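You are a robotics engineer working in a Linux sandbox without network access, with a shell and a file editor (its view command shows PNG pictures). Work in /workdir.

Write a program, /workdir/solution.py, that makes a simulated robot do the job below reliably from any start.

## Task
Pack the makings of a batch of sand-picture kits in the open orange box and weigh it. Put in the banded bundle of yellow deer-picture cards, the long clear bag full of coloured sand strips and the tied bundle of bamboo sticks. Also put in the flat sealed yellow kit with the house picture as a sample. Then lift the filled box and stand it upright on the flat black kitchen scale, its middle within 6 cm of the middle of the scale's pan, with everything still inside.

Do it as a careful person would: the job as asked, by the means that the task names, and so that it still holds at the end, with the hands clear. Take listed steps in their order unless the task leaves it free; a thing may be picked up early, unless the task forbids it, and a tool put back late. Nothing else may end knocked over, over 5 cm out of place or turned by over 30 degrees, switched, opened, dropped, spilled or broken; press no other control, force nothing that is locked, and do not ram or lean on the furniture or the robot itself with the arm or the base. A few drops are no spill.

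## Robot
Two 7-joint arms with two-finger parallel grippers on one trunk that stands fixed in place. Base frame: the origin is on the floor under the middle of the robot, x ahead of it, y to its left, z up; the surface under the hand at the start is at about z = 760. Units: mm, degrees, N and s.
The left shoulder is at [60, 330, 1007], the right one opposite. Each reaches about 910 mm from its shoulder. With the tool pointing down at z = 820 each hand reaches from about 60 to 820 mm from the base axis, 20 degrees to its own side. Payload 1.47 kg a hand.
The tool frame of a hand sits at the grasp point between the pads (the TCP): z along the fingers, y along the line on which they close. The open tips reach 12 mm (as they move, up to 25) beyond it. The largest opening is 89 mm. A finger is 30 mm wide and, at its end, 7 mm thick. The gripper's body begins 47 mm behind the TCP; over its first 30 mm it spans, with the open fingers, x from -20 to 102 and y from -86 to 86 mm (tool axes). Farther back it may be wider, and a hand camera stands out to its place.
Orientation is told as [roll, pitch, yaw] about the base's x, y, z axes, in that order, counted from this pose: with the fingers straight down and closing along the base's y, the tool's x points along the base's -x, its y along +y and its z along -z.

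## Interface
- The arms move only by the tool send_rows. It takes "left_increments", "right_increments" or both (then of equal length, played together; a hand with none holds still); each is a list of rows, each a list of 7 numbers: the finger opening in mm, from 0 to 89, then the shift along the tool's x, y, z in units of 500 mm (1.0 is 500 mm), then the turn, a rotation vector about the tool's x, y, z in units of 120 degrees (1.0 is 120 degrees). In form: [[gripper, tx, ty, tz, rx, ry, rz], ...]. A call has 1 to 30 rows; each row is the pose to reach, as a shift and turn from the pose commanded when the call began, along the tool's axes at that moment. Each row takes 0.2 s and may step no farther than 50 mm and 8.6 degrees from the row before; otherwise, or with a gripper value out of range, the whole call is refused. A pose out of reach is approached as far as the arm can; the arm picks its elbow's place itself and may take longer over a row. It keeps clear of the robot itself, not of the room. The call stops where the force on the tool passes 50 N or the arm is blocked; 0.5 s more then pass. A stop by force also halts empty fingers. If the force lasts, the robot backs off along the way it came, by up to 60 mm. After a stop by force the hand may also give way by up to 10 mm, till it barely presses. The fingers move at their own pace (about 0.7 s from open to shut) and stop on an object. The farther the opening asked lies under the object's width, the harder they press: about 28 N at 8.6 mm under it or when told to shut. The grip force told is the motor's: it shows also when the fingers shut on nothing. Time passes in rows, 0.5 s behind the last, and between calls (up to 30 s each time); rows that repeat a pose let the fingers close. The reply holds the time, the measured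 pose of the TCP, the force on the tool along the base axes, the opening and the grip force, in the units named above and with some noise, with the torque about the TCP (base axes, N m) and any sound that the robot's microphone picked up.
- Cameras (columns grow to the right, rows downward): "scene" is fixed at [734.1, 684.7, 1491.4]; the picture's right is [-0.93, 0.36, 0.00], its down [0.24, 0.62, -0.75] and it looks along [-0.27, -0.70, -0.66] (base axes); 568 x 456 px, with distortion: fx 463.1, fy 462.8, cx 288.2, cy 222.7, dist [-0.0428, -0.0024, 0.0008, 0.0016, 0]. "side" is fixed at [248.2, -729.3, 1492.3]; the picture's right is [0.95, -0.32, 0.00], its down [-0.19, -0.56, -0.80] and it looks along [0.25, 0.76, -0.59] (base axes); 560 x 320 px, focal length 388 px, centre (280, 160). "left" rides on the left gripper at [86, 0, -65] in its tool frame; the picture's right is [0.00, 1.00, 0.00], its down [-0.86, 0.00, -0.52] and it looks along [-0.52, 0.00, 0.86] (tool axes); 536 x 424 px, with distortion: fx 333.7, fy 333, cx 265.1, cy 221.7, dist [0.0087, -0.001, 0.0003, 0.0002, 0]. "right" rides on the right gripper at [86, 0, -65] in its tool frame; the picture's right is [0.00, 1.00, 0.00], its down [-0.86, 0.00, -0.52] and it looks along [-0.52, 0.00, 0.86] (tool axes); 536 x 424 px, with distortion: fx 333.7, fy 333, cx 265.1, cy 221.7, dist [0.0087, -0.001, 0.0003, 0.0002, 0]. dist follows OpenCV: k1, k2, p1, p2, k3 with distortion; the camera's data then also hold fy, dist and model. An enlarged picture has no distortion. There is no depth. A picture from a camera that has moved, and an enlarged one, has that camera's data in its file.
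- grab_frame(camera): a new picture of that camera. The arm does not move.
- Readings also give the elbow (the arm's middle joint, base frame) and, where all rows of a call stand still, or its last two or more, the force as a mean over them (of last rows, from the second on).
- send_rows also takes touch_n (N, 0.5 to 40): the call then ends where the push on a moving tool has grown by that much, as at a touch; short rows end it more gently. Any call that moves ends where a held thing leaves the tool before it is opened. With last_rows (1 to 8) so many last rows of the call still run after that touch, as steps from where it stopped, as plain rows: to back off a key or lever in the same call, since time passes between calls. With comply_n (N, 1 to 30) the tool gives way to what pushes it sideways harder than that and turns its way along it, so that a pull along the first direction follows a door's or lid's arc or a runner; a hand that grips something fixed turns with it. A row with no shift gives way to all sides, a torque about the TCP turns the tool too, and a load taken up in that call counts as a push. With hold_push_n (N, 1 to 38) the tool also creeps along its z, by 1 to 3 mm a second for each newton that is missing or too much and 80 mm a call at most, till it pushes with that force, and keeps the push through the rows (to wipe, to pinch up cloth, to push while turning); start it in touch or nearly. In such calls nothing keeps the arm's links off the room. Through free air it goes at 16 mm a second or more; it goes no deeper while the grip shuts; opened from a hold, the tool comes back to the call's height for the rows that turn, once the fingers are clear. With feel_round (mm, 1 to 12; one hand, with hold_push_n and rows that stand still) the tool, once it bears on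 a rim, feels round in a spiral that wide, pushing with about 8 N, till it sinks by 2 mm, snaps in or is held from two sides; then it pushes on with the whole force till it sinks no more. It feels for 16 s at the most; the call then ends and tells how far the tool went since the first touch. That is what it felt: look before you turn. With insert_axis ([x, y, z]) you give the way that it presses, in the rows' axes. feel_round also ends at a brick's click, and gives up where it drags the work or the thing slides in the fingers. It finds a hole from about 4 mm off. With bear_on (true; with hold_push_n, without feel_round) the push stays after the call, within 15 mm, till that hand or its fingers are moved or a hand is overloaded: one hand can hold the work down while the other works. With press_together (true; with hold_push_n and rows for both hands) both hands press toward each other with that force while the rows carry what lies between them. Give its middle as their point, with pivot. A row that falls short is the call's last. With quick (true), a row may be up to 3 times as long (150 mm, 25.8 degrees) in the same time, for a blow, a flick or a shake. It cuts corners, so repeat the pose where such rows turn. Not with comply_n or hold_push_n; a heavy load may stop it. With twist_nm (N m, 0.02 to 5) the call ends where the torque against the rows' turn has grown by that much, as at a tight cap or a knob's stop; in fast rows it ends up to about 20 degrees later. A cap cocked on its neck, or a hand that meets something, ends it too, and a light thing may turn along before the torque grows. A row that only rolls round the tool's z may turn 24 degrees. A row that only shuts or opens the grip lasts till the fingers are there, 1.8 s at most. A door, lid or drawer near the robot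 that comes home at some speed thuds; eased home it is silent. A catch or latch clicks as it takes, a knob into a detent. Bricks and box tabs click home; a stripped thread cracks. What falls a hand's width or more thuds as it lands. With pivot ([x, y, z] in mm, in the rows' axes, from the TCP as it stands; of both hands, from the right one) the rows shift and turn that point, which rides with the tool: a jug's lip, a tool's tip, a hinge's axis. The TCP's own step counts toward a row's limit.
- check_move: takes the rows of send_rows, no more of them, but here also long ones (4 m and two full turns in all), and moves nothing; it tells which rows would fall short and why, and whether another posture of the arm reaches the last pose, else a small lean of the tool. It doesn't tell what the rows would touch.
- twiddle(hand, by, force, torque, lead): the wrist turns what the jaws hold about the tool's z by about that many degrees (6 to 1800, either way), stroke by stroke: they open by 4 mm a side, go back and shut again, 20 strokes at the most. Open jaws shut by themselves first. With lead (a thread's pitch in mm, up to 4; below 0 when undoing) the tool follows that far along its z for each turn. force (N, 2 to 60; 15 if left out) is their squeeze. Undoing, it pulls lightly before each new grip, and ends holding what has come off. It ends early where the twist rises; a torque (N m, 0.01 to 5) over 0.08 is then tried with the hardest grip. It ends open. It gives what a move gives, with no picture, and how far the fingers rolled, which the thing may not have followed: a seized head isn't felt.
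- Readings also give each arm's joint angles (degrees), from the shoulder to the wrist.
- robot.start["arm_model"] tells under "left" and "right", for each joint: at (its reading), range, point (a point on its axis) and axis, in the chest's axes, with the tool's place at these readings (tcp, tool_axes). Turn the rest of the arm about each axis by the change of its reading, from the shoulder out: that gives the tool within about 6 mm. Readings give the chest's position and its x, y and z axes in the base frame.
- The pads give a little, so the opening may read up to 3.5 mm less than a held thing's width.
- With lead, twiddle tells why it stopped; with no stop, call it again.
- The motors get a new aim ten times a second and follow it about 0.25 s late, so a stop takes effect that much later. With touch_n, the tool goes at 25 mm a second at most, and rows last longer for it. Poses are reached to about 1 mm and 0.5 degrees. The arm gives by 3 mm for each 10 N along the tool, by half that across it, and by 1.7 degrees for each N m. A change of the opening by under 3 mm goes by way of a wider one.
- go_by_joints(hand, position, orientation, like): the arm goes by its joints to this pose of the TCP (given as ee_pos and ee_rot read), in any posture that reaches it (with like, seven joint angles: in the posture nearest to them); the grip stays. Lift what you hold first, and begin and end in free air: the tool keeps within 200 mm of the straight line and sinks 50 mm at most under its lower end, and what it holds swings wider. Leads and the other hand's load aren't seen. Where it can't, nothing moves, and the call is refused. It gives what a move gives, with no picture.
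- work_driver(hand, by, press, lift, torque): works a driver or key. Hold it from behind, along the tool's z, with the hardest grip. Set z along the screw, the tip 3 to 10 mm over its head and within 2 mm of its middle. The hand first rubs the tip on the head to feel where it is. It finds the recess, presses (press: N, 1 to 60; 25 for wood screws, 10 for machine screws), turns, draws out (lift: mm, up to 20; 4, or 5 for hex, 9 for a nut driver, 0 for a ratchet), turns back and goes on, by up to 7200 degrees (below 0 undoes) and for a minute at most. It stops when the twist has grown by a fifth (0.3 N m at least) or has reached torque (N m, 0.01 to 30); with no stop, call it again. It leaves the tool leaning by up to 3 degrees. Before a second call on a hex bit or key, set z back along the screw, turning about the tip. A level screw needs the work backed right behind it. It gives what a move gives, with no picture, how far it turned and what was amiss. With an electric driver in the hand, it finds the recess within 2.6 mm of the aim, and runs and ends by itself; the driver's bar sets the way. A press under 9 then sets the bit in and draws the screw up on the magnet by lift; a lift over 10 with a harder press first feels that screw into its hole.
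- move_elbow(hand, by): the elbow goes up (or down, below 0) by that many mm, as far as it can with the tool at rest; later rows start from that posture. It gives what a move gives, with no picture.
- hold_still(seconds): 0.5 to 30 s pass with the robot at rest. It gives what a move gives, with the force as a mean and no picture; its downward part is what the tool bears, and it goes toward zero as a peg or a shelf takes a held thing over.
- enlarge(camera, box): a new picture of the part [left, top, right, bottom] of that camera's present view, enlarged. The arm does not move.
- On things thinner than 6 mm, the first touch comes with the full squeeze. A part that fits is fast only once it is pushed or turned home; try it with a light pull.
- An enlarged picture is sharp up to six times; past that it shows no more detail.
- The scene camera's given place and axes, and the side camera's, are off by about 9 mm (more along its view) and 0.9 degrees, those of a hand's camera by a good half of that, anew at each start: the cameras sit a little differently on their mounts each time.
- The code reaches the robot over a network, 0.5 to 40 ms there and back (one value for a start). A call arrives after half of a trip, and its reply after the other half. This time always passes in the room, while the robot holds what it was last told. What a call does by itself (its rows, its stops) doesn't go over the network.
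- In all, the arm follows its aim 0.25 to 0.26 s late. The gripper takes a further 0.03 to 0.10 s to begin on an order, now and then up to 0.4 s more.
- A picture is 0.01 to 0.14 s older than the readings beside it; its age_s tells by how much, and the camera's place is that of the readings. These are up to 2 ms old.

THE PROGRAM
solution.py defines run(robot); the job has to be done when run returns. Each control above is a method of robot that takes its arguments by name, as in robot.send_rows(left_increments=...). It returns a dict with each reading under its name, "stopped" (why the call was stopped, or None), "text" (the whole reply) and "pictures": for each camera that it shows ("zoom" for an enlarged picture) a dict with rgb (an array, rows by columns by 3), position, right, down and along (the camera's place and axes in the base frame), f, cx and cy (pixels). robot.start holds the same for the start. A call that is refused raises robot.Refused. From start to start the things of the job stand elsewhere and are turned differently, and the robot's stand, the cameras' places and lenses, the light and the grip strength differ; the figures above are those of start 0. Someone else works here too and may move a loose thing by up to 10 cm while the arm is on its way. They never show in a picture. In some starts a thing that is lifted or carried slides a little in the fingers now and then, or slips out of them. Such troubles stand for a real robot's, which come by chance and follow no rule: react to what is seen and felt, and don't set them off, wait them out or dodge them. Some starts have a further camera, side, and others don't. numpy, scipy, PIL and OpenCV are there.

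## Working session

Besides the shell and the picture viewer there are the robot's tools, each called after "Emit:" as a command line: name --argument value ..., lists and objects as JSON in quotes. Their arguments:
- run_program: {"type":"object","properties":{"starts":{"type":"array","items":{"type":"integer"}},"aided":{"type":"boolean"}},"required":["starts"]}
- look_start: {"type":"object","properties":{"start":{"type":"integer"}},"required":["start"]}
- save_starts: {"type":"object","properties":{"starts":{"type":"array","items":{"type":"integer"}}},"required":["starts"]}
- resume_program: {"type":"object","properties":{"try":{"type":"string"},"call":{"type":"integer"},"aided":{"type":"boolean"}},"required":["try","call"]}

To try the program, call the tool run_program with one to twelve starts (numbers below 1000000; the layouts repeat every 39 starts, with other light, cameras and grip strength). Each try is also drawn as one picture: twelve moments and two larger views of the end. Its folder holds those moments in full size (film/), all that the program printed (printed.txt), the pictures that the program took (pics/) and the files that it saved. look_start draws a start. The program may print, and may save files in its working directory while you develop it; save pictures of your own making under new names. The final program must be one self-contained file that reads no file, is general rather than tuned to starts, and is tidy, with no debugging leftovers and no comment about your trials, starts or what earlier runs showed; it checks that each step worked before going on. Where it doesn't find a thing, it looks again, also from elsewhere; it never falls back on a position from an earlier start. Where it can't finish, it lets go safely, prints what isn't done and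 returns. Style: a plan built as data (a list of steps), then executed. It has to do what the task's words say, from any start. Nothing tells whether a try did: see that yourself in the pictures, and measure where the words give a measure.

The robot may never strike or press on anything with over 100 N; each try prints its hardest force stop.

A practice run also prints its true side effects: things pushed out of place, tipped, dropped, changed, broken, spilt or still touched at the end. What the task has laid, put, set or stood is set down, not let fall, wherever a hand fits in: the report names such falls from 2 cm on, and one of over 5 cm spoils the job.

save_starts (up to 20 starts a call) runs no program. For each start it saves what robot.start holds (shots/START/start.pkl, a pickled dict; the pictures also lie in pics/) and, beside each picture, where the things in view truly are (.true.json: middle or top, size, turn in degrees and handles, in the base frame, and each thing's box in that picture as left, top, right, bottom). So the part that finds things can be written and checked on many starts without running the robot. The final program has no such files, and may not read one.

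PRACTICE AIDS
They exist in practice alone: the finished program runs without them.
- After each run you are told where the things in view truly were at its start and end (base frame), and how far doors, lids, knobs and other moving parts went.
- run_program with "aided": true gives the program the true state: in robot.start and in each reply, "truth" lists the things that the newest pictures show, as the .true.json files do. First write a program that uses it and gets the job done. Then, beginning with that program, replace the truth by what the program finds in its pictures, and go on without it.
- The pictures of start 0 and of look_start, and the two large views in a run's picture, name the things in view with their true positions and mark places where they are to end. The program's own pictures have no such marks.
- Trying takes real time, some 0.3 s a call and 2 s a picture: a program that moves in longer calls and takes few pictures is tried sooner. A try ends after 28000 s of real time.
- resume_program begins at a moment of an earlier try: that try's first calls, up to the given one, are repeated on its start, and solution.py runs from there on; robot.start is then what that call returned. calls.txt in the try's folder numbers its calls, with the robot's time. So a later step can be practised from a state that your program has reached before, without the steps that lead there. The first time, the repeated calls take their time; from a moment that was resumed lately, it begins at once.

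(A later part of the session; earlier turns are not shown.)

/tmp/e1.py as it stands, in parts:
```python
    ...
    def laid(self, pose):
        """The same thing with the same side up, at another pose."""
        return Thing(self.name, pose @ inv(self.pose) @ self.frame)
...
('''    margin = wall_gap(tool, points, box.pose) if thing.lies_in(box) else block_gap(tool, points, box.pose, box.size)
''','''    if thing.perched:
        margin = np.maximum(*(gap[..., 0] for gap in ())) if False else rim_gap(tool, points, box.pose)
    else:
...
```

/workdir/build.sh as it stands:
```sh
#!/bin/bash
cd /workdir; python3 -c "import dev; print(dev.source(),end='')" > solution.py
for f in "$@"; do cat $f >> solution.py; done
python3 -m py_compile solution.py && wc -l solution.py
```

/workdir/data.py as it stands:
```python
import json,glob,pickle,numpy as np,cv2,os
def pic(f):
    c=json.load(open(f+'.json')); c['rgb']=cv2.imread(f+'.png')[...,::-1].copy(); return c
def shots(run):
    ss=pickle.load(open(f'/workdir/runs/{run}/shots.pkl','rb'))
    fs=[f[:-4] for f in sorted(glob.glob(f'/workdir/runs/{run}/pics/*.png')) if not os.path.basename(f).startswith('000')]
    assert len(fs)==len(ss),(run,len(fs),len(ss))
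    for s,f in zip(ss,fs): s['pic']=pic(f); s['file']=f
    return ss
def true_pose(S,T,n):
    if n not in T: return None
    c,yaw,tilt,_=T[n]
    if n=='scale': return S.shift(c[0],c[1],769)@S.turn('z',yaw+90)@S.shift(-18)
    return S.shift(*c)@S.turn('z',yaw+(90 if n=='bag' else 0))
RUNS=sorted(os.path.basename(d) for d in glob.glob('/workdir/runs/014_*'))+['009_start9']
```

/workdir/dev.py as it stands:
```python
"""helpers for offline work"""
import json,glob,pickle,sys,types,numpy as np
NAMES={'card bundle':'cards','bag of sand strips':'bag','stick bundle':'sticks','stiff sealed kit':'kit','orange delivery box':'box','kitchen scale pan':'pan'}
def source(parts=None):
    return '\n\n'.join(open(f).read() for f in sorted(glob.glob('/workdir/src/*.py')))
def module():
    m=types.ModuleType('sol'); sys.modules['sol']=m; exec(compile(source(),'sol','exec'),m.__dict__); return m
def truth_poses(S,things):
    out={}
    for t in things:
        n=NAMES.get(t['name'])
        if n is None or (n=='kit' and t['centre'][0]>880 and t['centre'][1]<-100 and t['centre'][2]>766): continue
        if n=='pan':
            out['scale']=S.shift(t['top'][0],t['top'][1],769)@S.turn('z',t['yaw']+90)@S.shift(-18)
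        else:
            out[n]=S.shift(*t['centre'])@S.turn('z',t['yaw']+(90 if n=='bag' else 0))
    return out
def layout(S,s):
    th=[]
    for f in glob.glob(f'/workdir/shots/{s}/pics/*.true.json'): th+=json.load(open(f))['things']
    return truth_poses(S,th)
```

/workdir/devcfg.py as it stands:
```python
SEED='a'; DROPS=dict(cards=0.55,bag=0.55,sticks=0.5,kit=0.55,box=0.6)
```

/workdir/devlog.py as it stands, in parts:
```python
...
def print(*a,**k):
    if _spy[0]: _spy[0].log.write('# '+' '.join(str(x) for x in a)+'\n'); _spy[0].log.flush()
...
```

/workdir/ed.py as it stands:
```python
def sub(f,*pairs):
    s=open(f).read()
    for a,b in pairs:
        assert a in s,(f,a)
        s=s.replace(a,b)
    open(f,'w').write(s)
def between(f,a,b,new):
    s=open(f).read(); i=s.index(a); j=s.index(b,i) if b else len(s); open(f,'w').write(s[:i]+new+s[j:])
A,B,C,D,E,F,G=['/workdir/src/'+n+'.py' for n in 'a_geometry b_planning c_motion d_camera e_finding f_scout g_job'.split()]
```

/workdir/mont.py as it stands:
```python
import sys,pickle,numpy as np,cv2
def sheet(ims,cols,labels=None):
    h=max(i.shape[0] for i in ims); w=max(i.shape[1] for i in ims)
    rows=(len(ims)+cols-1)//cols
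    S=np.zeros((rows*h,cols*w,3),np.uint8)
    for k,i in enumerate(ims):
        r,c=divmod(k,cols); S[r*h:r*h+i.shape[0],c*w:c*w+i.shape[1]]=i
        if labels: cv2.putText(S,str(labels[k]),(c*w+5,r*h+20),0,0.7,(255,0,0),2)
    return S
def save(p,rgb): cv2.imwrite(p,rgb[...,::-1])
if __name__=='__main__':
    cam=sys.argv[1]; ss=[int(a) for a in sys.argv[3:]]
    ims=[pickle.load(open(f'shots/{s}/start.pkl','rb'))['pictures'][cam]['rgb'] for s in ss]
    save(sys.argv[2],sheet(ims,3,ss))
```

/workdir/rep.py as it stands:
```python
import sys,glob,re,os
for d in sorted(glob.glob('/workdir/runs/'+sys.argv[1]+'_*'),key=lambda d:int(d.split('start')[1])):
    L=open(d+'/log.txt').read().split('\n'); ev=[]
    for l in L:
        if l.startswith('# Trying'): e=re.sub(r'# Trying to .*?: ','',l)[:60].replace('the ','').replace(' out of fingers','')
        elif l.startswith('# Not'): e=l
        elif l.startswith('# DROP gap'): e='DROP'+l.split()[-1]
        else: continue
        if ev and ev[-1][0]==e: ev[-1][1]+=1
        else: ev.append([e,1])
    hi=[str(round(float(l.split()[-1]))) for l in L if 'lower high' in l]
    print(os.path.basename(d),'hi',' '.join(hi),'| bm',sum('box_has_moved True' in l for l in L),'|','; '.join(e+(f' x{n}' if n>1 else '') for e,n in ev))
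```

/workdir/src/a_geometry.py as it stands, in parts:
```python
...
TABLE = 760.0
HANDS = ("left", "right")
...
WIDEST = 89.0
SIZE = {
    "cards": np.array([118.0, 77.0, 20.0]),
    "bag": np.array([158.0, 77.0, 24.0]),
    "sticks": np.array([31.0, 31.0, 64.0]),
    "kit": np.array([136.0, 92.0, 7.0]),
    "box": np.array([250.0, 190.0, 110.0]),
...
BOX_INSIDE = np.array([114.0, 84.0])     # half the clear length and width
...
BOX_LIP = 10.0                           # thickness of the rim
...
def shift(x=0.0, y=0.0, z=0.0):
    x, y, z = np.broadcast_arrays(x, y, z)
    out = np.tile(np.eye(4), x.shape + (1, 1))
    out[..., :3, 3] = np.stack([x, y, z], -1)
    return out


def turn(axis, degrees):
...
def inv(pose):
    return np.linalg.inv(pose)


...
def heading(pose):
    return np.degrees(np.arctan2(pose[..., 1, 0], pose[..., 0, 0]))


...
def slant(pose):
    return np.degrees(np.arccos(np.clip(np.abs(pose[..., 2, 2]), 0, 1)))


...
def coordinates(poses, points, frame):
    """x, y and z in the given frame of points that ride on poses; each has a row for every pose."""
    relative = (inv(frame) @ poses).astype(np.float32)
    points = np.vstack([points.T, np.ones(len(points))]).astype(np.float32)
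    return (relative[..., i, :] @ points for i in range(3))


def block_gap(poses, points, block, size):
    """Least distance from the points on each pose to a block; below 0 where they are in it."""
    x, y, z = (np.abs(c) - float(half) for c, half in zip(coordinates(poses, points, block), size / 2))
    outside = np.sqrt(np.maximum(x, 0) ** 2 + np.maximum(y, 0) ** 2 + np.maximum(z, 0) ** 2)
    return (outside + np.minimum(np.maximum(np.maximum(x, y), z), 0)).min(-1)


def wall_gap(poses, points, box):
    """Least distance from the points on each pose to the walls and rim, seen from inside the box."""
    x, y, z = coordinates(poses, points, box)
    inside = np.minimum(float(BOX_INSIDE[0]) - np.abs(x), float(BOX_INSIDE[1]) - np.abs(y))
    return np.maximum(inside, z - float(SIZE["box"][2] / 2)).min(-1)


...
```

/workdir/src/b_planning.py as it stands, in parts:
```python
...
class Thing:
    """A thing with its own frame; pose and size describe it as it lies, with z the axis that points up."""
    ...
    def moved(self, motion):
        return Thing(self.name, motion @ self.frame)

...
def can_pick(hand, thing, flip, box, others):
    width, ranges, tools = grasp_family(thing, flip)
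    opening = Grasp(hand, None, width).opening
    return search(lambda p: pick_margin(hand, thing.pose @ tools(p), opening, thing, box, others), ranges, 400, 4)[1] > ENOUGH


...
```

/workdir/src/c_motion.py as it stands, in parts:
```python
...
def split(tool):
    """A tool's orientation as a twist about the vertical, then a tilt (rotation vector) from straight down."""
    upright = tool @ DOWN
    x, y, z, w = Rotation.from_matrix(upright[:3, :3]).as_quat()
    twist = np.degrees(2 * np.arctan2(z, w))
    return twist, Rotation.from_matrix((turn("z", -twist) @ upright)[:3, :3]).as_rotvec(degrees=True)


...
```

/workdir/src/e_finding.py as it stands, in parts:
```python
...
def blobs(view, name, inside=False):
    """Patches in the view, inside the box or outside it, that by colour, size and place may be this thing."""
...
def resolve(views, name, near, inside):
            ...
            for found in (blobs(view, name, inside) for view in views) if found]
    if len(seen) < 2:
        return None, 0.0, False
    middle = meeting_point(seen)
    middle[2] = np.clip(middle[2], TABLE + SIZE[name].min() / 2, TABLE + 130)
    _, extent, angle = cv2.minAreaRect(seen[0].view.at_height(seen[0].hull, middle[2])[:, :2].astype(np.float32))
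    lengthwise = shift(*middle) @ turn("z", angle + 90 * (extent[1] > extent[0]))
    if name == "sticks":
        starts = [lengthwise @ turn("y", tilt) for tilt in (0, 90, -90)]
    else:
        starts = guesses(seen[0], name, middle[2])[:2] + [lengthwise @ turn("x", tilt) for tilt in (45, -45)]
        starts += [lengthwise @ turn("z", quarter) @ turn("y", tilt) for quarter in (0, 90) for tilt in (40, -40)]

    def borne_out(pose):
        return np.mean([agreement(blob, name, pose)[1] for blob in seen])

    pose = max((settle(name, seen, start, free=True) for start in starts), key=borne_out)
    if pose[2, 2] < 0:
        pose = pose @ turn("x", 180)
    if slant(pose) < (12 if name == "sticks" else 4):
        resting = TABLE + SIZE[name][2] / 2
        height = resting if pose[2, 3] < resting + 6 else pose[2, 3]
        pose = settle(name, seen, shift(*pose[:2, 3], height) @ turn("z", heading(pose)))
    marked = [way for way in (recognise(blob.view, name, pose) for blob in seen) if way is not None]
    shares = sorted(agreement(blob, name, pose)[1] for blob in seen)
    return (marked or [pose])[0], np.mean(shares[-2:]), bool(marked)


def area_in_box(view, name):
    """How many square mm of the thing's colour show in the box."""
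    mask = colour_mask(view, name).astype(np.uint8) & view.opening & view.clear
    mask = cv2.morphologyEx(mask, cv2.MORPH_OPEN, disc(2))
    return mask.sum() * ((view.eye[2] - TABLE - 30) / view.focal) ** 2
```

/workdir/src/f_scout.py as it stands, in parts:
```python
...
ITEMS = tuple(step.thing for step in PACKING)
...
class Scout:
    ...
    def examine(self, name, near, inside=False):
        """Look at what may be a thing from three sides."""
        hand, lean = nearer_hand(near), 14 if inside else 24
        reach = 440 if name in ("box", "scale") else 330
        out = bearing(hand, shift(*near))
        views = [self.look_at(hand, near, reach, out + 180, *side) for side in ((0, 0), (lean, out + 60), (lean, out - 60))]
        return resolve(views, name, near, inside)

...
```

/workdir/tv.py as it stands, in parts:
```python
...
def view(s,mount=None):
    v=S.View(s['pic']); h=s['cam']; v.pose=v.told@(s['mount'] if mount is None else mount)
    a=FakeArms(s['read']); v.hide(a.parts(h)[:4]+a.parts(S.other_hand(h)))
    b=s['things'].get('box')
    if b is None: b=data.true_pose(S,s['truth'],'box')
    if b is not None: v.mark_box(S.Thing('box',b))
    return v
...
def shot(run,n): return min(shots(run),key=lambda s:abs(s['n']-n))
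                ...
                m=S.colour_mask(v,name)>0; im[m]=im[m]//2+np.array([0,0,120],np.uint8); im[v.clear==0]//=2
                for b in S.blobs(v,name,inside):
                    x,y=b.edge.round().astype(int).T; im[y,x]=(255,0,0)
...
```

```bash
cd /workdir && python3 - <<'E'
s=open('/tmp/e1.py').read()
a=s.index("'''    if thing.perched:\n        margin = np.maximum"); b=s.index("'''))",a)
s=s[:a]+"""'''    margin = wall_gap(tool, points, box.pose, either_side=True) if thing.perched else block_gap(tool, points, box.pose, box.size)
"""+s[b:]
s+='''
sub(A,(\'\'\'def wall_gap(poses, points, box):
    """Least distance from the points on each pose to the walls and rim, seen from inside the box."""
    x, y, z = coordinates(poses, points, box)
    inside = np.minimum(float(BOX_INSIDE[0]) - np.abs(x), float(BOX_INSIDE[1]) - np.abs(y))
    return np.maximum(inside, z - float(SIZE["box"][2] / 2)).min(-1)
\'\'\',\'\'\'def wall_gap(poses, points, box, either_side=False):
    """Least distance from the points on each pose to the box's walls and rim, from inside or from either side."""
    x, y, z = coordinates(poses, points, box)
    gap = np.minimum(float(BOX_INSIDE[0]) - np.abs(x), float(BOX_INSIDE[1]) - np.abs(y))
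    if either_side:
        gap = np.maximum(gap, -gap - BOX_LIP)
    return np.maximum(gap, z - float(SIZE["box"][2] / 2)).min(-1)
\'\'\'))
sub(B,(\'\'\'        self.too_wide = self.size[1] > WIDEST
\'\'\',\'\'\'        self.too_wide = self.size[1] > WIDEST
        self.perched = name != "box" and self.top > TABLE + SIZE["box"][2]
\'\'\'))
sub(E,(\'\'\'def blobs(view, name, inside=False):
    """Patches in the view, inside the box or outside it, that by colour, size and place may be this thing."""\'\'\',
\'\'\'def blobs(view, name, zone="outside"):
    """Patches in the view, inside the box, outside it or anywhere, that by colour, size and place may be this thing."""\'\'\'),
(\'\'\'    clear = view.clear if name == "box" else view.clear & (view.opening if inside else ~view.box)
\'\'\',\'\'\'    clear = view.clear & {"inside": view.opening, "outside": ~view.box, "anywhere": 1}["anywhere" if name == "box" else zone]
\'\'\'),
('(name == "sticks" and inside)','(name == "sticks" and zone == "inside")'),
(\'\'\'    for blob in blobs(view, name):
        for start\'\'\',\'\'\'    for blob in blobs(view, name, "anywhere" if prior is not None and Thing(name, prior).perched else "outside"):
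        for start\'\'\'),
('def resolve(views, name, near, inside):','def resolve(views, name, near, zone):'),
('(blobs(view, name, inside) for view in views)','(blobs(view, name, zone) for view in views)'))
sub(F,('def examine(self, name, near, inside=False):','def examine(self, name, near, zone="outside"):'),
('14 if inside else 24','14 if zone == "inside" else 24'),('resolve(views, name, near, inside)','resolve(views, name, near, zone)'),
('blobs(view, name, inside=True)','blobs(view, name, "inside")'),('rough[:3, 3], inside=True)','rough[:3, 3], "inside")'))
sub(G,(\'\'\'        scout.shown = {item: area_in_box(view, item) for item in ITEMS}
\'\'\',\'\'\'        if not any(other.perched for other in scout.things.values()):
            scout.shown = {item: area_in_box(view, item) for item in ITEMS}
\'\'\'),
('thing.moved(shift(*place[:2, 3], place[2, 3] + high) @ turn("z", heading(place)) @ inv(thing.pose))','thing.laid(shift(*place[:2, 3], place[2, 3] + high) @ turn("z", heading(place)))'),
(\'\'\'        if not any(can_pick(hand, thing, flip, box, others) for hand, flip in product(HANDS, (0, 180))):
\'\'\',\'\'\'        stuck = np.linalg.norm(thing.middle - self.drawn_from.pop(thing.name, np.inf)) < 8
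        if not (stuck or any(can_pick(hand, thing, side, box, others) for hand, side in product(HANDS, thing.sides))):
            self.drawn_from[thing.name] = thing.middle
\'\'\'),
(\'\'\'        self.finished = set()
\'\'\',\'\'\'        self.finished = set()
        self.drawn_from = {}
\'\'\'),
('Draw the box nearer if the thing can be taken but not laid in; else draw the thing into the open.','Draw a thing that no hand can take into the open; if it can be taken or does not budge, draw the box.'))
'''
open('/tmp/e1.py','w').write(s)
E
PYTHONPATH=/workdir python3 /tmp/e1.py && sed -i 's/S.blobs(v,name,inside)/S.blobs(v,name,"inside" if inside else "outside")/' tv.py && cat > t_r2.py <<'E'
import tv,data,numpy as np,glob,os,re,sys
S=tv.S
for d in sorted(glob.glob('runs/028_*')+glob.glob('runs/027_*')+glob.glob('runs/025_*')):
    run=os.path.basename(d); L=open(d+'/log.txt').read().split('\n'); grabs=[]; k=0
    for i,l in enumerate(L):
        if ' grab_' in l: grabs.append(int(l.split()[0]))
        m=re.match(r'  ~ examine (\w+) \[(.*?)\] -> (.*)',l)
        if m:
            name=m[1]; near=np.array(m[2].split(),float); zone='inside' if 'find_in_box' in L[i+1] else 'outside'
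            ss=[tv.shot(run,n) for n in grabs[-3:]]; t=ss[-1]['truth'].get(name)
            if t is None or np.linalg.norm(np.array(t[0][:2])-near[:2])>70: continue
            k+=1
            if k>5: break
            p,b,mk=S.resolve([tv.view(s) for s in ss],name,near,zone)
            if p is None: print(run[4:],name,None); continue
            print(run[9:],name,zone[:2],'err',(p[:3,3]-t[0]).round(),'z',t[0][2],'tilt',t[2],'now',round(S.slant(p)),round(b,2),mk,'| was',' '.join(m[3].split()[2:]))
E
OMP_NUM_THREADS=1 python3 t_r2.py
```

```text
40 cards ou err [-1. -2.  0.] z 770.0 tilt 0 now 0 0.85 True | was 770.0] h164 s0 0.85 True
45 kit ou err [-1. -2. -0.] z 764.0 tilt 0 now 0 0.97 True | was 763.5] h113 s0 0.97 True
45 kit ou err [-1. -1. -0.] z 764.0 tilt 0 now 0 0.97 True | was 763.5] h122 s0 0.97 True
45 kit ou err [-0. -2. -0.] z 764.0 tilt 0 now 0 0.97 True | was 763.5] h122 s0 0.97 True
45 kit in err [-1.  1.  0.] z 812.0 tilt 0 now 0 0.32 True | was 812.5] h1 s4 0.26 True
55 cards ou err [ 1. -2.  0.] z 770.0 tilt 0 now 0 0.84 True | was 770.0] h140 s0 0.84 True
55 cards ou err [ 0. -2. -0.] z 770.0 tilt 0 now 0 0.84 True | was 770.0] h141 s0 0.84 True
55 bag ou err [ 1. -0.  0.] z 772.0 tilt 0 now 0 0.95 True | was 772.0] h101 s0 0.95 True
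66 kit ou err [ 2.  0. -0.] z 764.0 tilt 0 now 0 0.97 True | was 763.5] h44 s0 0.97 True
70 cards ou err [-1.  1.  0.] z 770.0 tilt 0 now 0 0.86 True | was 770.0] h113 s0 0.86 True
70 cards ou err [-1.  0.  0.] z 770.0 tilt 0 now 0 0.86 True | was 770.0] h113 s0 0.85 True
70 cards ou err [-1.  0.  0.] z 770.0 tilt 0 now 0 0.86 True | was 770.0] h113 s0 0.86 True
70 box ou err [-1. -1.  0.] z 815.0 tilt 0 now 0 0.95 True | was 815.0] h95 s0 0.95 True
72 bag ou err [-0. -0.  0.] z 772.0 tilt 0 now 0 0.9 True | was 772.0] h19 s0 0.90 True
73 kit ou err [-0. -2. -1.] z 764.0 tilt 0 now 0 0.96 True | was 763.5] h74 s0 0.96 True
73 kit in err [-1. -2.  3.] z 812.0 tilt 0 now 7 0.22 True | was 814.5] h2 s7 0.22 True
74 box ou err [-0.  0.  0.] z 815.0 tilt 0 now 0 0.94 True | was 815.0] h90 s0 0.94 True
81 bag ou err [ 2. -1.  0.] z 772.0 tilt 0 now 0 0.96 True | was 772.0] h32 s0 0.96 True
82 kit in err [ 1. -0. -0.] z 812.0 tilt 0 now 0 0.73 True | was 812.0] h-2 s0 0.73 True
0 cards ou err [ 0. -1.  0.] z 770.0 tilt 0 now 0 0.85 True | was 770.0] h17 s0 0.85 True
0 bag ou err [-0.  1.  0.] z 772.0 tilt 0 now 0 0.95 True | was 772.0] h135 s0 0.95 True
0 kit ou err [-0.  1. -1.] z 764.0 tilt 0 now 0 0.96 True | was 763.5] h41 s0 0.96 True
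0 box ou err [1. 0. 0.] z 815.0 tilt 0 now 0 0.98 True | was 815.0] h170 s0 0.98 True
11 bag ou err [-2.  0.  0.] z 839.0 tilt 90 now 90 0.56 True | was 846.9] h56 s88 0.45 True
11 bag ou err [-6.  3.  0.] z 839.0 tilt 90 now 90 0.41 True | was 837.3] h55 s90 0.33 True
11 bag ou err [ 2. -3.  3.] z 839.0 tilt 90 now 86 0.61 True | was 841.5] h-125 s86 0.61 True
11 bag ou err [-1.  0.  0.] z 839.0 tilt 90 now 90 0.59 True | was 906.3] h-105 s68 0.32 True
11 bag ou err [ 2. -3.  2.] z 839.0 tilt 90 now 86 0.6 True | was 841.3] h-126 s86 0.60 True
12 bag ou err [1. 0. 0.] z 772.0 tilt 0 now 0 0.97 True | was 772.0] h84 s0 0.97 True
12 kit in err [-12. -15.  -6.] z 874.0 tilt 0 now 18 0.55 False | was 867.6] h173 s18 0.55 False
12 kit ou err [-0.  1. -1.] z 874.0 tilt 0 now 0 0.94 True | was 872.6] h-90 s0 0.94 True
12 kit ou err [ 1. -0. -0.] z 764.0 tilt 0 now 0 0.97 True | was 763.5] h-146 s0 0.97 True
13 cards ou err [1. 1. 0.] z 770.0 tilt 180 now 0 0.87 True | was 770.0] h93 s0 0.87 True
13 cards ou err [0. 1. 0.] z 770.0 tilt 180 now 0 0.9 True | was 770.0] h90 s0 0.90 True
13 cards ou err [0. 1. 0.] z 770.0 tilt 180 now 0 0.9 True | was 770.0] h90 s0 0.90 True
13 bag in err [ 1. -1. 13.] z 796.0 tilt 180 now 0 0.65 True | was 809.2] h102 s5 0.64 True
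13 sticks ou err [-1.  2.  0.] z 775.0 tilt 88 now 90 0.97 True | was 780.5] h96 s74 0.87 True
14 cards ou err [ 0. -2. -0.] z 780.0 tilt 16 now 16 0.85 True | was 779.6] h8 s16 0.85 True
15 sticks ou err [-1.  1.  1.] z 775.0 tilt 88 now 90 0.94 True | was 773.6] h169 s85 0.84 True
15 box ou err [ 1. -1. -1.] z 824.0 tilt 6 now 6 0.99 True | was 823.2] h150 s6 0.99 True
17 bag ou err [ 0. -1.  0.] z 772.0 tilt 180 now 0 0.97 True | was 772.0] h71 s0 0.97 True
17 sticks in err [ 3. -1. -4.] z 796.0 tilt 0 now 0 0.91 True | was 801.2] h154 s0 0.92 True
20 cards in err [-2.  1. -4.] z 774.0 tilt 180 now 0 0.45 True | was 756.9] h83 s24 0.44 False
20 sticks ou err [-1. -3.  0.] z 792.0 tilt 0 now 0 0.8 True | was 792.0] h173 s0 0.81 True
20 sticks ou err [-0. -1.  0.] z 775.0 tilt 88 now 90 0.96 True | was 777.8] h136 s89 0.85 True
20 sticks ou err [ -1.  -1. -14.] z 792.0 tilt 180 now 0 0.85 True | was 792.0] h83 s0 0.81 True
20 box ou err [-0. -0. -2.] z 831.0 tilt 7 now 7 0.99 True | was 829.3] h109 s7 0.99 True
4 cards in err [ 1. -1. -4.] z 774.0 tilt 180 now 0 0.79 True | was 770.0] h33 s0 0.79 True
4 bag in err [ 1. -0.  3.] z 796.0 tilt 0 now 0 0.5 True | was 799.5] h87 s0 0.50 True
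4 sticks ou err [-1. -0.  0.] z 775.0 tilt 88 now 90 0.96 True | was 780.4] h176 s71 1.03 True
6 cards ou err [-0. -1.  0.] z 783.0 tilt 166 now 13 0.74 True | was 783.3] h174 s13 0.74 True
7 cards ou err [-2.  2.  0.] z 770.0 tilt 0 now 0 0.86 True | was 770.0] h41 s0 0.86 True
7 bag in err [-1.  0.  1.] z 882.0 tilt 0 now 0 0.93 True | was 883.4] h-73 s0 0.93 True
7 sticks ou err [ 0. -2. -0.] z 776.0 tilt 90 now 90 0.87 True | was 774.7] h-30 s84 0.92 True
```

```bash
cd /workdir && python3 - <<'E'
from ed import *
sub(E,('for tilt in (0, 90, -90)]','for tilt in (0, 90, 180, 270)]'),
('''    if pose[2, 2] < 0:
        pose = pose @ turn("x", 180)
    thing = Thing(name, pose)
    for height in (TABLE + thing.size[2] / 2, thing.middle[2]):
''','''    if pose[2, 2] < 0 and name != "sticks":
        pose = pose @ turn("x", 180)
    thing = Thing(name, pose)
    if thing.perched and zone != "anywhere":
        return resolve(views, name, near, "anywhere")
    resting = TABLE + thing.size[2] / 2
    for height in (resting, max(resting, thing.middle[2])):
'''))
E
sed -i "s/^for d in sorted.*/for d in ['runs\/028_start%d'%i for i in (7,11,12,13,15,17,20,4)]:/" t_r2.py; OMP_NUM_THREADS=1 python3 t_r2.py | grep "sticks\|^11\|^12\|^7"; ./build.sh devlog.py devlog2.py devcfg.py devdrop.py
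```

```text
7 cards ou err [-2.  2.  0.] z 770.0 tilt 0 now 0 0.86 True | was 770.0] h41 s0 0.86 True
7 bag in err [-7. -1.  1.] z 882.0 tilt 0 now 9 0.91 True | was 883.4] h-73 s0 0.93 True
7 sticks ou err [ 0. -2. -0.] z 776.0 tilt 90 now 90 0.87 True | was 774.7] h-30 s84 0.92 True
11 bag ou err [  2. -16.   7.] z 839.0 tilt 90 now 60 0.34 True | was 846.9] h56 s88 0.45 True
11 bag ou err [-21. -36.  24.] z 839.0 tilt 90 now 8 0.2 True | was 837.3] h55 s90 0.33 True
11 bag ou err [ 1. -3.  4.] z 839.0 tilt 90 now 86 0.62 True | was 841.5] h-125 s86 0.61 True
11 bag ou err [-1.  0.  0.] z 839.0 tilt 90 now 90 0.51 True | was 906.3] h-105 s68 0.32 True
11 bag ou err [3. 3. 0.] z 839.0 tilt 90 now 90 0.32 True | was 841.3] h-126 s86 0.60 True
12 bag ou err [1. 0. 0.] z 772.0 tilt 0 now 0 0.97 True | was 772.0] h84 s0 0.97 True
12 kit in err [-0.  0.  1.] z 874.0 tilt 0 now 0 0.76 True | was 867.6] h173 s18 0.55 False
12 kit ou err [ 0.  1. -0.] z 874.0 tilt 0 now 0 0.97 True | was 872.6] h-90 s0 0.94 True
12 kit ou err [ 1. -0. -0.] z 764.0 tilt 0 now 0 0.97 True | was 763.5] h-146 s0 0.97 True
13 sticks ou err [-0. -0.  0.] z 775.0 tilt 88 now 90 0.97 True | was 780.5] h96 s74 0.87 True
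15 sticks ou err [2. 1. 0.] z 775.0 tilt 88 now 90 0.96 True | was 773.6] h169 s85 0.84 True
17 sticks in err [ 3. -1. -4.] z 796.0 tilt 0 now 0 0.91 True | was 801.2] h154 s0 0.92 True
20 sticks ou err [-1. -3.  0.] z 792.0 tilt 0 now 0 0.8 True | was 792.0] h173 s0 0.81 True
20 sticks ou err [-2.  1.  0.] z 775.0 tilt 88 now 90 0.97 True | was 777.8] h136 s89 0.85 True
20 sticks ou err [-1.  0. -0.] z 792.0 tilt 180 now 0 0.85 True | was 792.0] h83 s0 0.81 True
4 sticks ou err [2. 0. 0.] z 775.0 tilt 88 now 90 0.96 True | was 780.4] h176 s71 1.03 True
1867 solution.py
```

```bash
cd /workdir && python3 - <<'E'
from ed import *
sub(E,('''    if thing.perched and zone != "anywhere":
        return resolve(views, name, near, "anywhere")
''',''))
sub(F,('''        return resolve(views, name, near, zone)
''','''        found = resolve(views, name, near, zone)
        if found[0] is not None and Thing(name, found[0]).perched:
            return max(found, resolve(views, name, near, "anywhere"), key=lambda option: option[1])
        return found
'''))
E
grep -n -B3 "did not see" runs/028_start7/log.txt runs/028_start12/log.txt | cut -c1-150;  python3 tv.py bag 028_start7:$(grep -B3 "did not see" runs/028_start7/log.txt | grep grab | cut -d' ' -f1 | head -1)
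```

```text
runs/028_start7/log.txt-166-104 send_ t229.7 l n14 [594.1,86.1,1098.3] [0.2,23.9,106.3] F[-0.3,0.2,0.0] M0.02 w88.6 f0.0 q[2,10,16,88,17,68,-59]
runs/028_start7/log.txt-167-105 grab_ left
runs/028_start7/log.txt-168-  ~ spot bag 0.00 0.00 
runs/028_start7/log.txt:169:# Trying to put the bag of sand strips in the box: did not see the bag at the expected place
--
runs/028_start12/log.txt-246-156 send_ t365.3 l n19 [392.9,176.0,1037.7] [-11.4,-27.3,18.0] F[1.3,0.2,-0.1] M0.03 w88.9 f0.1 q[5,-46,21,151,9,44,-145]
runs/028_start12/log.txt-247-157 grab_ left
runs/028_start12/log.txt-248-  ~ spot kit 0.00 0.00 
runs/028_start12/log.txt:249:# Trying to put the sealed house kit in the box: did not see the kit at the expected place
028_start7 105 [607.9  36.9 883.4] [0.65 0.63] ([609.0, 37.0, 882.0], 17.0, 0, [870.0, 894.0])
```

View /workdir/v/a.png

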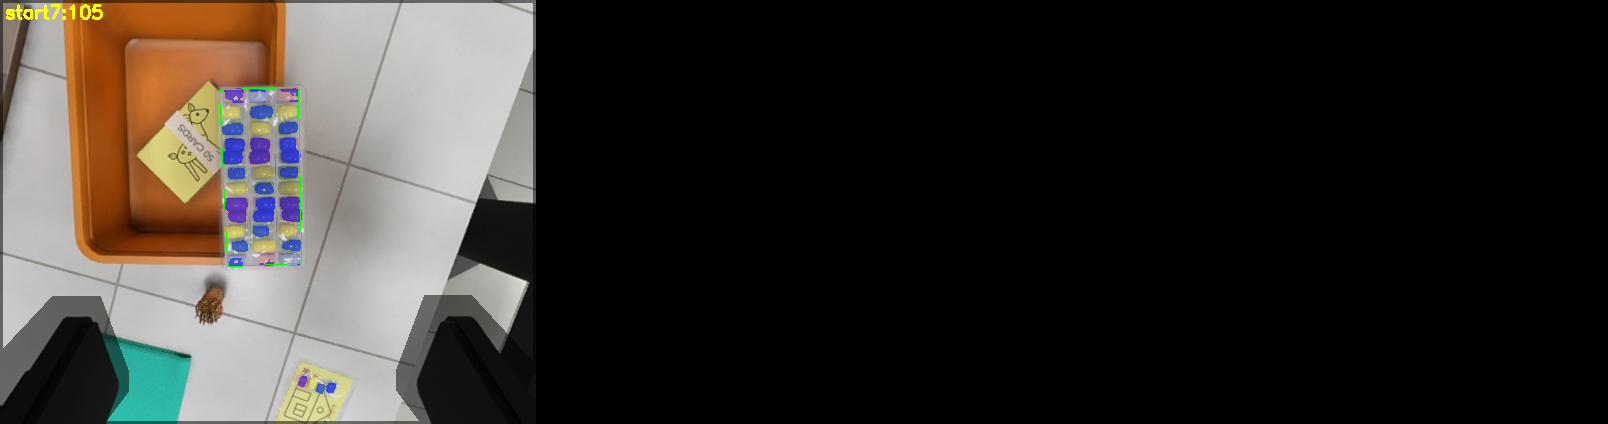

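```bash
cd /workdir && ./build.sh devlog.py devlog2.py devcfg.py devdrop.py && cat t_plan.py | head -30
```

```text
1868 solution.py
import dev,sys,time,numpy as np
from multiprocessing import Pool
S=dev.module(); np.set_printoptions(suppress=True,linewidth=200)
PERT=len(sys.argv)>1
def one(s):
    L=dev.layout(S,s%39); T={n:S.Thing(n,p) for n,p in L.items()}; out=[]; t0=time.time()
    rng=np.random.default_rng(s)
    if PERT:
        n=rng.choice(['cards','bag','sticks','kit','box','box'])
        for _ in range(50):
            a=rng.uniform(0,6.3); d=rng.uniform(30,100); c=T[n].moved(S.shift(d*np.cos(a),d*np.sin(a)))
            if min(c.gap_to(o,c.pose) for o in T.values() if o.name!=n)>5 and (n!='box' or c.middle[0]<T['scale'].middle[0]+90): T[n]=c; break
    packed=[]
    for n in ('cards','bag','sticks','kit'):
        for k in range(4):
            th,box=T[n],T['box']; con=[T[m] for m in packed]; oth=[o for o in T.values() if o.name not in(n,'box')]
            g=S.plan_grasps(S.HANDS,th,box,con,oth)
            if g:
                P=S.plan_place(th,g[0],box,con)
                if P is None: out.append(n+':NOPLACE'); break
                lean=S.slant(P)
                T[n]=S.Thing(n,S.shift(*P[:3,3])@S.turn('z',S.heading(P))); packed.append(n)
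                if lean>3: out.append(f'{n}:lean{lean:.0f}')
                break
            if any(S.can_pick(h,th,f,box,oth) for h in S.HANDS for f in(0,180)):
                d=S.plan_slide(box,[o for o in T.values() if o.name!='box' and o.name not in packed],110,0.6)
                gs=S.plan_box_grasps(box,[[S.shift(*d)@box.pose]],con)
                out.append(f'{n}:pull{d.round()}{"" if gs else "NOGRIP"}')
                for m in packed+['box']: T[m]=T[m].moved(S.shift(*d))
            else:
```

Emit:
run_program --starts '[4,7,11,12,13,15,20,5,23,27]' --aided true

```text
start 4: the program ran to its end; ended at 1120 s after 576 calls; force stops 0; side effects: card bundle was dropped, not set down; sand bulk was dropped, not set down; kit was dropped, not set down; card bundle was let fall 13 cm into its place; bag of sand strips was let fall 11 cm into its place; stiff sealed kit was let fall 13 cm into its place; picture: runs/029_start4/film.png
truly, at the start (base frame, mm): card bundle middle [365.0, -378.0, 770.0], turned -163.0 degrees; orange delivery box middle [690.0, -10.0, 815.0], turned -90.0 degrees; bag of sand strips middle [484.0, -50.0, 772.0], turned -42.0 degrees; stick bundle middle [743.0, 278.0, 792.0], turned 170.0 degrees; stiff sealed kit middle [361.0, 135.0, 764.0], turned -35.0 degrees; kitchen scale pan top [668.0, -290.0, 778.0], turned -90.0 degrees; kitchen scale tare button middle [564.0, -345.0, 779.0], slid to -0.0 (shut 0.0, open 2.0); kitchen scale middle [650.0, -290.0, 769.0], turned -90.0 degrees
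truly, at the end (base frame, mm): card bundle middle [701.0, -34.0, 774.0], turned 21.0 degrees; orange delivery box middle [695.0, -12.0, 815.0], turned -89.0 degrees; bag of sand strips middle [697.0, -31.0, 796.0], turned -85.0 degrees; stick bundle middle [704.0, -26.0, 822.0], turned 161.0 degrees; stiff sealed kit middle [515.0, -41.0, 762.0], turned -60.0 degrees; kitchen scale pan top [668.0, -290.0, 778.0], turned -90.0 degrees; kitchen scale tare button middle [564.0, -345.0, 779.0], slid to -0.0 (shut 0.0, open 2.0); marker pen middle [605.0, -650.0, 769.0], turned -78.0 degrees
truly, parts that move: kitchen scale tare button slides from 0 (shut) to 2 (open) mm: -0 at the start, -0 to -0 on the way, -0 at the end; power strip switch turns from -12 (shut) to 12 (open) degrees: 12 at the start, 12 to 12 on the way, 12 at the end

start 7: the program ran to its end; ended at 447 s after 201 calls; force stops 0; side effects: sand bulk was dropped, not set down; crate was dragged, not carried; bag of sand strips was let fall 9 cm into its place; picture: runs/029_start7/film.png
truly, at the start (base frame, mm): card bundle middle [448.0, -270.0, 770.0], turned -140.0 degrees; orange delivery box middle [695.0, 14.0, 815.0], turned -75.0 degrees; bag of sand strips middle [419.0, 114.0, 772.0], turned 78.0 degrees; stick bundle middle [625.0, 194.0, 792.0], turned -43.0 degrees; stiff sealed kit middle [459.0, 317.0, 764.0], turned 85.0 degrees; kitchen scale pan top [718.0, -290.0, 778.0], turned -90.0 degrees
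truly, at the end (base frame, mm): card bundle middle [536.0, -2.0, 774.0], turned -125.0 degrees; orange delivery box middle [540.0, 0.0, 815.0], turned -76.0 degrees; bag of sand strips middle [529.0, 42.0, 818.0], turned 86.0 degrees; stick bundle middle [524.0, -57.0, 797.0], turned 90.0 degrees; stiff sealed kit middle [459.0, 317.0, 764.0], turned 85.0 degrees; kitchen scale pan top [718.0, -290.0, 778.0], turned -90.0 degrees; kitchen scale tare button middle [614.0, -345.0, 779.0], slid to -0.0 (shut 0.0, open 2.0)
truly, parts that move: kitchen scale tare button slides from 0 (shut) to 2 (open) mm: -0 at the start, -0 to -0 on the way, -0 at the end

start 11: the program ran to its end; ended at 519 s after 245 calls; force stops 0; side effects: kit was dropped, not set down; stiff sealed kit was let fall 8 cm into its place; picture: runs/029_start11/film.png
truly, at the start (base frame, mm): card bundle middle [472.0, -373.0, 770.0], turned -105.0 degrees; orange delivery box middle [690.0, -10.0, 815.0], turned -90.0 degrees; bag of sand strips middle [349.0, -8.0, 772.0], turned 12.0 degrees; stick bundle middle [647.0, 154.0, 792.0], turned -14.0 degrees; stiff sealed kit middle [425.0, 288.0, 764.0], turned 142.0 degrees; kitchen scale pan top [668.0, -290.0, 778.0], turned -90.0 degrees
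truly, at the end (base frame, mm): card bundle middle [688.0, -12.0, 774.0], turned -142.0 degrees; orange delivery box middle [690.0, -10.0, 815.0], turned -90.0 degrees; bag of sand strips middle [690.0, -13.0, 796.0], turned -29.0 degrees; stick bundle middle [694.0, 1.0, 823.0], turned 66.0 degrees; stiff sealed kit middle [525.0, 130.0, 762.0], turned -136.0 degrees; kitchen scale pan top [668.0, -290.0, 778.0], turned -90.0 degrees; kitchen scale tare button middle [564.0, -345.0, 779.0], slid to -0.0 (shut 0.0, open 2.0)
truly, parts that move: kitchen scale tare button slides from 0 (shut) to 2 (open) mm: -0 at the start, -0 to -0 on the way, -0 at the end

start 12: the program ran to its end; ended at 445 s after 213 calls; force stops 0; side effects: none; picture: runs/029_start12/film.png
truly, at the start (base frame, mm): card bundle middle [464.0, -201.0, 770.0], turned -11.0 degrees; orange delivery box middle [653.0, 119.0, 815.0], turned 2.0 degrees; bag of sand strips middle [376.0, 65.0, 772.0], turned 175.0 degrees; stick bundle middle [815.0, 249.0, 792.0], turned -70.0 degrees; stiff sealed kit middle [451.0, 238.0, 764.0], turned -88.0 degrees; kitchen scale pan top [718.0, -290.0, 778.0], turned -90.0 degrees
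truly, at the end (base frame, mm): card bundle middle [725.0, -290.0, 792.0], turned -41.0 degrees; orange delivery box middle [727.0, -291.0, 833.0], turned -90.0 degrees; bag of sand strips middle [727.0, -292.0, 814.0], turned -147.0 degrees; stick bundle middle [689.0, -356.0, 814.0], turned -148.0 degrees; stiff sealed kit middle [726.0, -268.0, 830.0], turned -179.0 degrees; kitchen scale pan top [718.0, -290.0, 778.0], turned -90.0 degrees; kitchen scale tare button middle [614.0, -345.0, 779.0], slid to -0.0 (shut 0.0, open 2.0)
truly, parts that move: kitchen scale tare button slides from 0 (shut) to 2 (open) mm: -0 at the start, -0 to -0 on the way, -0 at the end

start 13: the program ran to its end; ended at 486 s after 234 calls; force stops 0; side effects: sand bulk was dropped, not set down; bag of sand strips was let fall 11 cm into its place; picture: runs/029_start13/film.png
truly, at the start (base frame, mm): card bundle middle [460.0, -300.0, 770.0], turned -22.0 degrees; orange delivery box middle [790.0, 40.0, 815.0], turned -90.0 degrees; bag of sand strips middle [471.0, -82.0, 772.0], turned 1.0 degrees; stick bundle middle [731.0, 289.0, 792.0], turned -148.0 degrees; stiff sealed kit middle [596.0, 150.0, 764.0], turned -40.0 degrees; kitchen scale pan top [768.0, -240.0, 778.0], turned -90.0 degrees; kitchen scale tare button middle [664.0, -295.0, 779.0], slid to -0.0 (shut 0.0, open 2.0)
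truly, at the end (base frame, mm): card bundle middle [789.0, -234.0, 792.0], turned -43.0 degrees; orange delivery box middle [777.0, -240.0, 833.0], turned -90.0 degrees; bag of sand strips middle [752.0, -239.0, 814.0], turned 179.0 degrees; stick bundle middle [845.0, -207.0, 807.0], turned 33.0 degrees; stiff sealed kit middle [729.0, -210.0, 842.0], turned -90.0 degrees; kitchen scale pan top [768.0, -240.0, 778.0], turned -90.0 degrees
truly, parts that move: kitchen scale tare button slides from 0 (shut) to 2 (open) mm: -0 at the start, -0 to -0 on the way, -0 at the end

start 15: the program ran to its end; ended at 439 s after 199 calls; force stops 0; side effects: none; picture: runs/029_start15/film.png
truly, at the start (base frame, mm): card bundle middle [501.0, -321.0, 770.0], turned -139.0 degrees; orange delivery box middle [752.0, 70.0, 815.0], turned 4.0 degrees; bag of sand strips middle [373.0, 10.0, 772.0], turned 4.0 degrees; stick bundle middle [616.0, 208.0, 792.0], turned 161.0 degrees; stiff sealed kit middle [403.0, 357.0, 764.0], turned 49.0 degrees; kitchen scale pan top [718.0, -240.0, 778.0], turned -90.0 degrees
truly, at the end (base frame, mm): card bundle middle [741.0, -210.0, 792.0], turned 127.0 degrees; orange delivery box middle [725.0, -239.0, 833.0], turned -90.0 degrees; bag of sand strips middle [762.0, -243.0, 814.0], turned -5.0 degrees; stick bundle middle [783.0, -229.0, 840.0], turned 153.0 degrees; stiff sealed kit middle [685.0, -198.0, 811.0], turned -90.0 degrees; kitchen scale pan top [718.0, -240.0, 778.0], turned -90.0 degrees
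truly, parts that move: kitchen scale tare button slides from 0 (shut) to 2 (open) mm: -0 at the start, -0 to -0 on the way, -0 at the end

start 20: the program ran to its end; ended at 639 s after 291 calls; force stops 0; side effects: card bundle was dropped, not set down; card bundle was let fall 8 cm into its place; picture: runs/029_start20/film.png
truly, at the start (base frame, mm): card bundle middle [407.0, -318.0, 770.0], turned -164.0 degrees; orange delivery box middle [712.0, -20.0, 815.0], turned 171.0 degrees; bag of sand strips middle [431.0, 86.0, 772.0], turned -156.0 degrees; stick bundle middle [637.0, 278.0, 792.0], turned -5.0 degrees; stiff sealed kit middle [509.0, 237.0, 764.0], turned 1.0 degrees; kitchen scale pan top [718.0, -240.0, 778.0], turned -90.0 degrees
truly, at the end (base frame, mm): card bundle middle [716.0, -247.0, 819.0], turned 177.0 degrees; orange delivery box middle [726.0, -241.0, 833.0], turned -90.0 degrees; bag of sand strips middle [709.0, -272.0, 794.0], turned -179.0 degrees; stick bundle middle [740.0, -160.0, 814.0], turned -118.0 degrees; stiff sealed kit middle [691.0, -271.0, 809.0], turned 91.0 degrees; kitchen scale pan top [718.0, -240.0, 778.0], turned -90.0 degrees
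truly, parts that move: kitchen scale tare button slides from 0 (shut) to 2 (open) mm: -0 at the start, -0 to -0 on the way, -0 at the end; top stock drawer slides from 0 (shut) to 475 (open) mm: 0 at the start, 0 to 0 on the way, 0 at the end; second stock drawer slides from 0 (shut) to 475 (open) mm: 0 at the start, 0 to 0 on the way, 0 at the end

start 5: the program ran to its end; ended at 739 s after 366 calls; force stops 0; side effects: stick bundle was dropped, not set down; stick bundle was let fall 13 cm into its place; picture: runs/029_start5/film.png
truly, at the start (base frame, mm): card bundle middle [446.0, -387.0, 770.0], turned 114.0 degrees; orange delivery box middle [755.0, -5.0, 815.0], turned -89.0 degrees; bag of sand strips middle [599.0, -34.0, 772.0], turned -4.0 degrees; stick bundle middle [616.0, 177.0, 792.0], turned 143.0 degrees; stiff sealed kit middle [444.0, 144.0, 764.0], turned -92.0 degrees; kitchen scale pan top [718.0, -290.0, 778.0], turned -90.0 degrees
truly, at the end (base frame, mm): card bundle middle [747.0, -337.0, 792.0], turned -87.0 degrees; orange delivery box middle [728.0, -293.0, 833.0], turned -90.0 degrees; bag of sand strips middle [717.0, -307.0, 814.0], turned 163.0 degrees; stick bundle middle [685.0, -215.0, 797.0], turned -14.0 degrees; stiff sealed kit middle [727.0, -321.0, 830.0], turned 17.0 degrees; kitchen scale pan top [718.0, -290.0, 778.0], turned -90.0 degrees; kitchen scale tare button middle [614.0, -345.0, 779.0], slid to -0.0 (shut 0.0, open 2.0)
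truly, parts that move: kitchen scale tare button slides from 0 (shut) to 2 (open) mm: -0 at the start, -0 to -0 on the way, -0 at the end

start 23: the program ran to its end; ended at 667 s after 280 calls; force stops 0; side effects: none; picture: runs/029_start23/film.png
truly, at the start (base frame, mm): card bundle middle [400.0, -240.0, 770.0], turned 120.0 degrees; orange delivery box middle [738.0, 144.0, 815.0], turned -93.0 degrees; bag of sand strips middle [482.0, 37.0, 772.0], turned 157.0 degrees; stick bundle middle [768.0, 338.0, 792.0], turned 122.0 degrees; stiff sealed kit middle [517.0, 393.0, 764.0], turned 45.0 degrees; kitchen scale pan top [718.0, -190.0, 778.0], turned -90.0 degrees; kitchen scale tare button middle [614.0, -245.0, 779.0], slid to -0.0 (shut 0.0, open 2.0)
truly, at the end (base frame, mm): card bundle middle [736.0, -215.0, 792.0], turned -137.0 degrees; orange delivery box middle [724.0, -188.0, 833.0], turned -90.0 degrees; bag of sand strips middle [738.0, -191.0, 814.0], turned 155.0 degrees; stick bundle middle [741.0, -203.0, 840.0], turned 101.0 degrees; stiff sealed kit middle [689.0, -150.0, 819.0], turned -106.0 degrees; kitchen scale pan top [718.0, -190.0, 778.0], turned -90.0 degrees
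truly, parts that move: kitchen scale tare button slides from 0 (shut) to 2 (open) mm: -0 at the start, -0 to -0 on the way, -0 at the end

start 27: the program ran to its end; ended at 577 s after 256 calls; force stops 0; side effects: stick bundle was dropped, not set down; stick bundle was let fall 13 cm into its place; picture: runs/029_start27/film.png
truly, at the start (base frame, mm): card bundle middle [455.0, -244.0, 770.0], turned -83.0 degrees; orange delivery box middle [790.0, 40.0, 815.0], turned -90.0 degrees; bag of sand strips middle [469.0, -19.0, 772.0], turned 92.0 degrees; stick bundle middle [865.0, 254.0, 792.0], turned -23.0 degrees; stiff sealed kit middle [572.0, 233.0, 764.0], turned 42.0 degrees; kitchen scale pan top [768.0, -240.0, 778.0], turned -90.0 degrees; kitchen scale tare button middle [664.0, -295.0, 779.0], slid to -0.0 (shut 0.0, open 2.0)
truly, at the end (base frame, mm): card bundle middle [787.0, -222.0, 792.0], turned -42.0 degrees; orange delivery box middle [775.0, -240.0, 833.0], turned -90.0 degrees; bag of sand strips middle [784.0, -234.0, 814.0], turned 30.0 degrees; stick bundle middle [843.0, -164.0, 796.0], turned -6.0 degrees; stiff sealed kit middle [787.0, -191.0, 830.0], turned -4.0 degrees; kitchen scale pan top [768.0, -240.0, 778.0], turned -90.0 degrees
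truly, parts that move: kitchen scale tare button slides from 0 (shut) to 2 (open) mm: -0 at the start, -0 to -0 on the way, -0 at the end
```

```bash
cd /workdir && python3 rep.py 029 | cut -c1-600; grep -n "Trying\|DROP\|examine\|find_in\|record bag" runs/029_start7/log.txt | cut -c1-170; tail -22 runs/029_start7/log.txt | grep -v "grab_ [a-z]*$" | cut -c1-260
```

```text
029_start4 hi -4 | bm 0 | DROP-27; cards slipped; DROP-31; bag slipped; DROP32; sticks slipped; DROP19; kit slipped; did not see kit at expected place x19; # Not done: put the sealed house kit in the box; # Not done: stand the filled box on the scale
029_start5 hi 0 124 21 -3 1 | bm 0 | DROP-21; cards slipped; did not see cards at expected place x9; right hand had no way with bag; DROP-18; sticks slipped; DROP182; kit slipped; box slipped
029_start7 hi 2 -2 | bm 0 | DROP-25; cards slipped; DROP-14; bag slipped; DROP62; sticks slipped; left hand had no way with kit x2; there is no room to work in x2; # Not done: put the sealed house kit in the box; # Not done: stand the filled box on the scale
029_start11 hi 2 -4 -6 | bm 0 | DROP14; bag slipped; DROP14; sticks slipped; DROP18; kit slipped; could not find kit anywhere x2; # Not done: put the sealed house kit in the box; # Not done: stand the filled box on the scale
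029_start12 hi 1 4 2 0 2 | bm 0 | did not see box at expected place; DROP160; bag slipped; DROP-22; kit slipped
029_start13 hi 1 1 -3 -15 1 | bm 0 | DROP13; cards slipped; right hand had no way with cards; DROP-12; bag slipped; DROP7; sticks slipped; left hand had no way with sticks
029_start15 hi 3 -8 -1 0 0 | bm 0 | DROP57; sticks slipped; box slipped
029_start20 hi 0 1 -20 2 | bm 0 | DROP-19; cards slipped; did not see cards at expected place; bag moved; DROP9; sticks slipped; left hand had no way with sticks x2; did not see box at expected place; box slipped
029_start23 hi 1 0 2 -5 -6 -1 1 | bm 0 | DROP35; cards slipped; right hand had no way with cards; DROP25; sticks slipped; left hand had no way with sticks x2; box slipped
029_start27 hi 4 -4 -10 -1 | bm 0 | DROP4; cards slipped; did not see cards at expected place; DROP116; bag slipped; DROP-7; sticks slipped; box slipped
27:  ~ record bag[417.6, 113.8, 772.0] h169 s0
54:# DROP gap cards -25
57:# DROP cards
58:# Trying to put the bundle of deer cards in the box: the cards slipped out of the fingers
64:  ~ find_in_box None shown {'cards': 0, 'bag': 0, 'sticks': 0, 'kit': 0}
75:  ~ examine cards [ 549. -140.  770.] -> cards[554.2, -138.9, 770.0] h51 s0 0.86 True
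127:  ~ record bag[416.4, 114.5, 772.0] h170 s0
139:# DROP gap bag -14
142:# DROP bag
143:# Trying to put the bag of sand strips in the box: the bag slipped out of the fingers
157:  ~ examine bag [676.  58. 790.] -> bag[684.5, 54.4, 823.4] h167 s34 0.66 True
158:  ~ find_in_box bag[684.5, 54.4, 823.4] h167 s34 shown {'cards': 6915, 'bag': 0, 'sticks': 0, 'kit': 6957}
182:# DROP gap sticks 62
185:# DROP sticks
186:# Trying to put the bundle of bamboo sticks in the box: the sticks slipped out of the fingers
191:  ~ find_in_box None shown {'cards': 5000, 'bag': 4244, 'sticks': 0, 'kit': 5093}
200:  ~ examine sticks [618. 168. 792.] -> sticks[617.1, 163.0, 775.5] h-63 s90 0.96 True
263:# Trying to put the sealed house kit in the box: the left hand had no way with the kit
289:# Trying to put the sealed house kit in the box: the left hand had no way with the kit
304:# Trying to put the sealed house kit in the box: there is no room to work in
318:# Trying to put the sealed house kit in the box: there is no room to work in
  ~ spot kit 0.99 0.97 [457.9 316.6 763.5]
  ~ record kit[457.9, 316.6, 763.5] h85 s0
# Trying to put the sealed house kit in the box: there is no room to work in
191 go_by t415.4 r n0 [329.8,-479.9,1079.5] [-0.1,0.2,-60.0] F[-0.7,-0.6,0.0] M0.03 w89.0 f0.1 q[-14,-33,-10,128,-5,85,-142]
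192 send_ t418.3 l n12 [486.8,0.4,1110.4] [-0.2,23.9,179.9] F[0.1,-0.3,0.0] M0.06 w88.7 f0.1 q[-31,-8,70,103,-8,61,43]
  ~ spot box 0.95 0.94 [538.3  -0.9 815. ]
  ~ record box[538.3, -0.9, 815.0] h104 s0
194 go_by t422.7 l n0 [330.0,480.2,1079.9] [0.1,0.0,59.9] F[-0.2,0.6,-0.5] M0.03 w88.7 f0.0 q[-14,-33,-10,128,-5,85,-143]
195 send_ t428.6 r n27 [392.2,-346.6,1155.7] [0.1,-16.3,131.9] F[-0.3,-0.1,-0.8] M0.04 w89.0 f0.1 q[-47,-17,28,99,16,109,31]
196 send_ t431.3 r n11 [414.0,-295.6,1184.6] [-0.1,-22.6,67.1] F[-0.5,0.9,-0.9] M0.01 w89.0 f0.1 q[-59,-33,30,108,39,102,87]
198 send_ t436.3 l n22 [406.6,312.3,978.1] [0.2,24.4,-175.3] F[0.3,-1.1,0.2] M0.04 w88.7 f0.1 q[-31,-51,33,158,35,46,-18]
  ~ spot kit 0.99 0.97 [457.7 316.4 763.5]
  ~ record kit[457.7, 316.4, 763.5] h85 s0
# Trying to put the sealed house kit in the box: there is no room to work in
200 send_ t441.7 l n22 [330.8,479.9,1081.5] [-0.1,0.0,59.8] F[-0.3,-0.4,0.0] M0.03 w88.7 f0.0 q[-15,-33,-9,127,-5,85,-143]
201 go_by t446.9 r n0 [330.2,-479.5,1079.4] [0.0,-0.1,-59.9] F[-0.2,0.2,-1.0] M0.05 w89.0 f0.0 q[-14,-33,-10,128,-5,84,-142]
# Not done: put the sealed house kit in the box
# Not done: stand the filled box on the scale
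```

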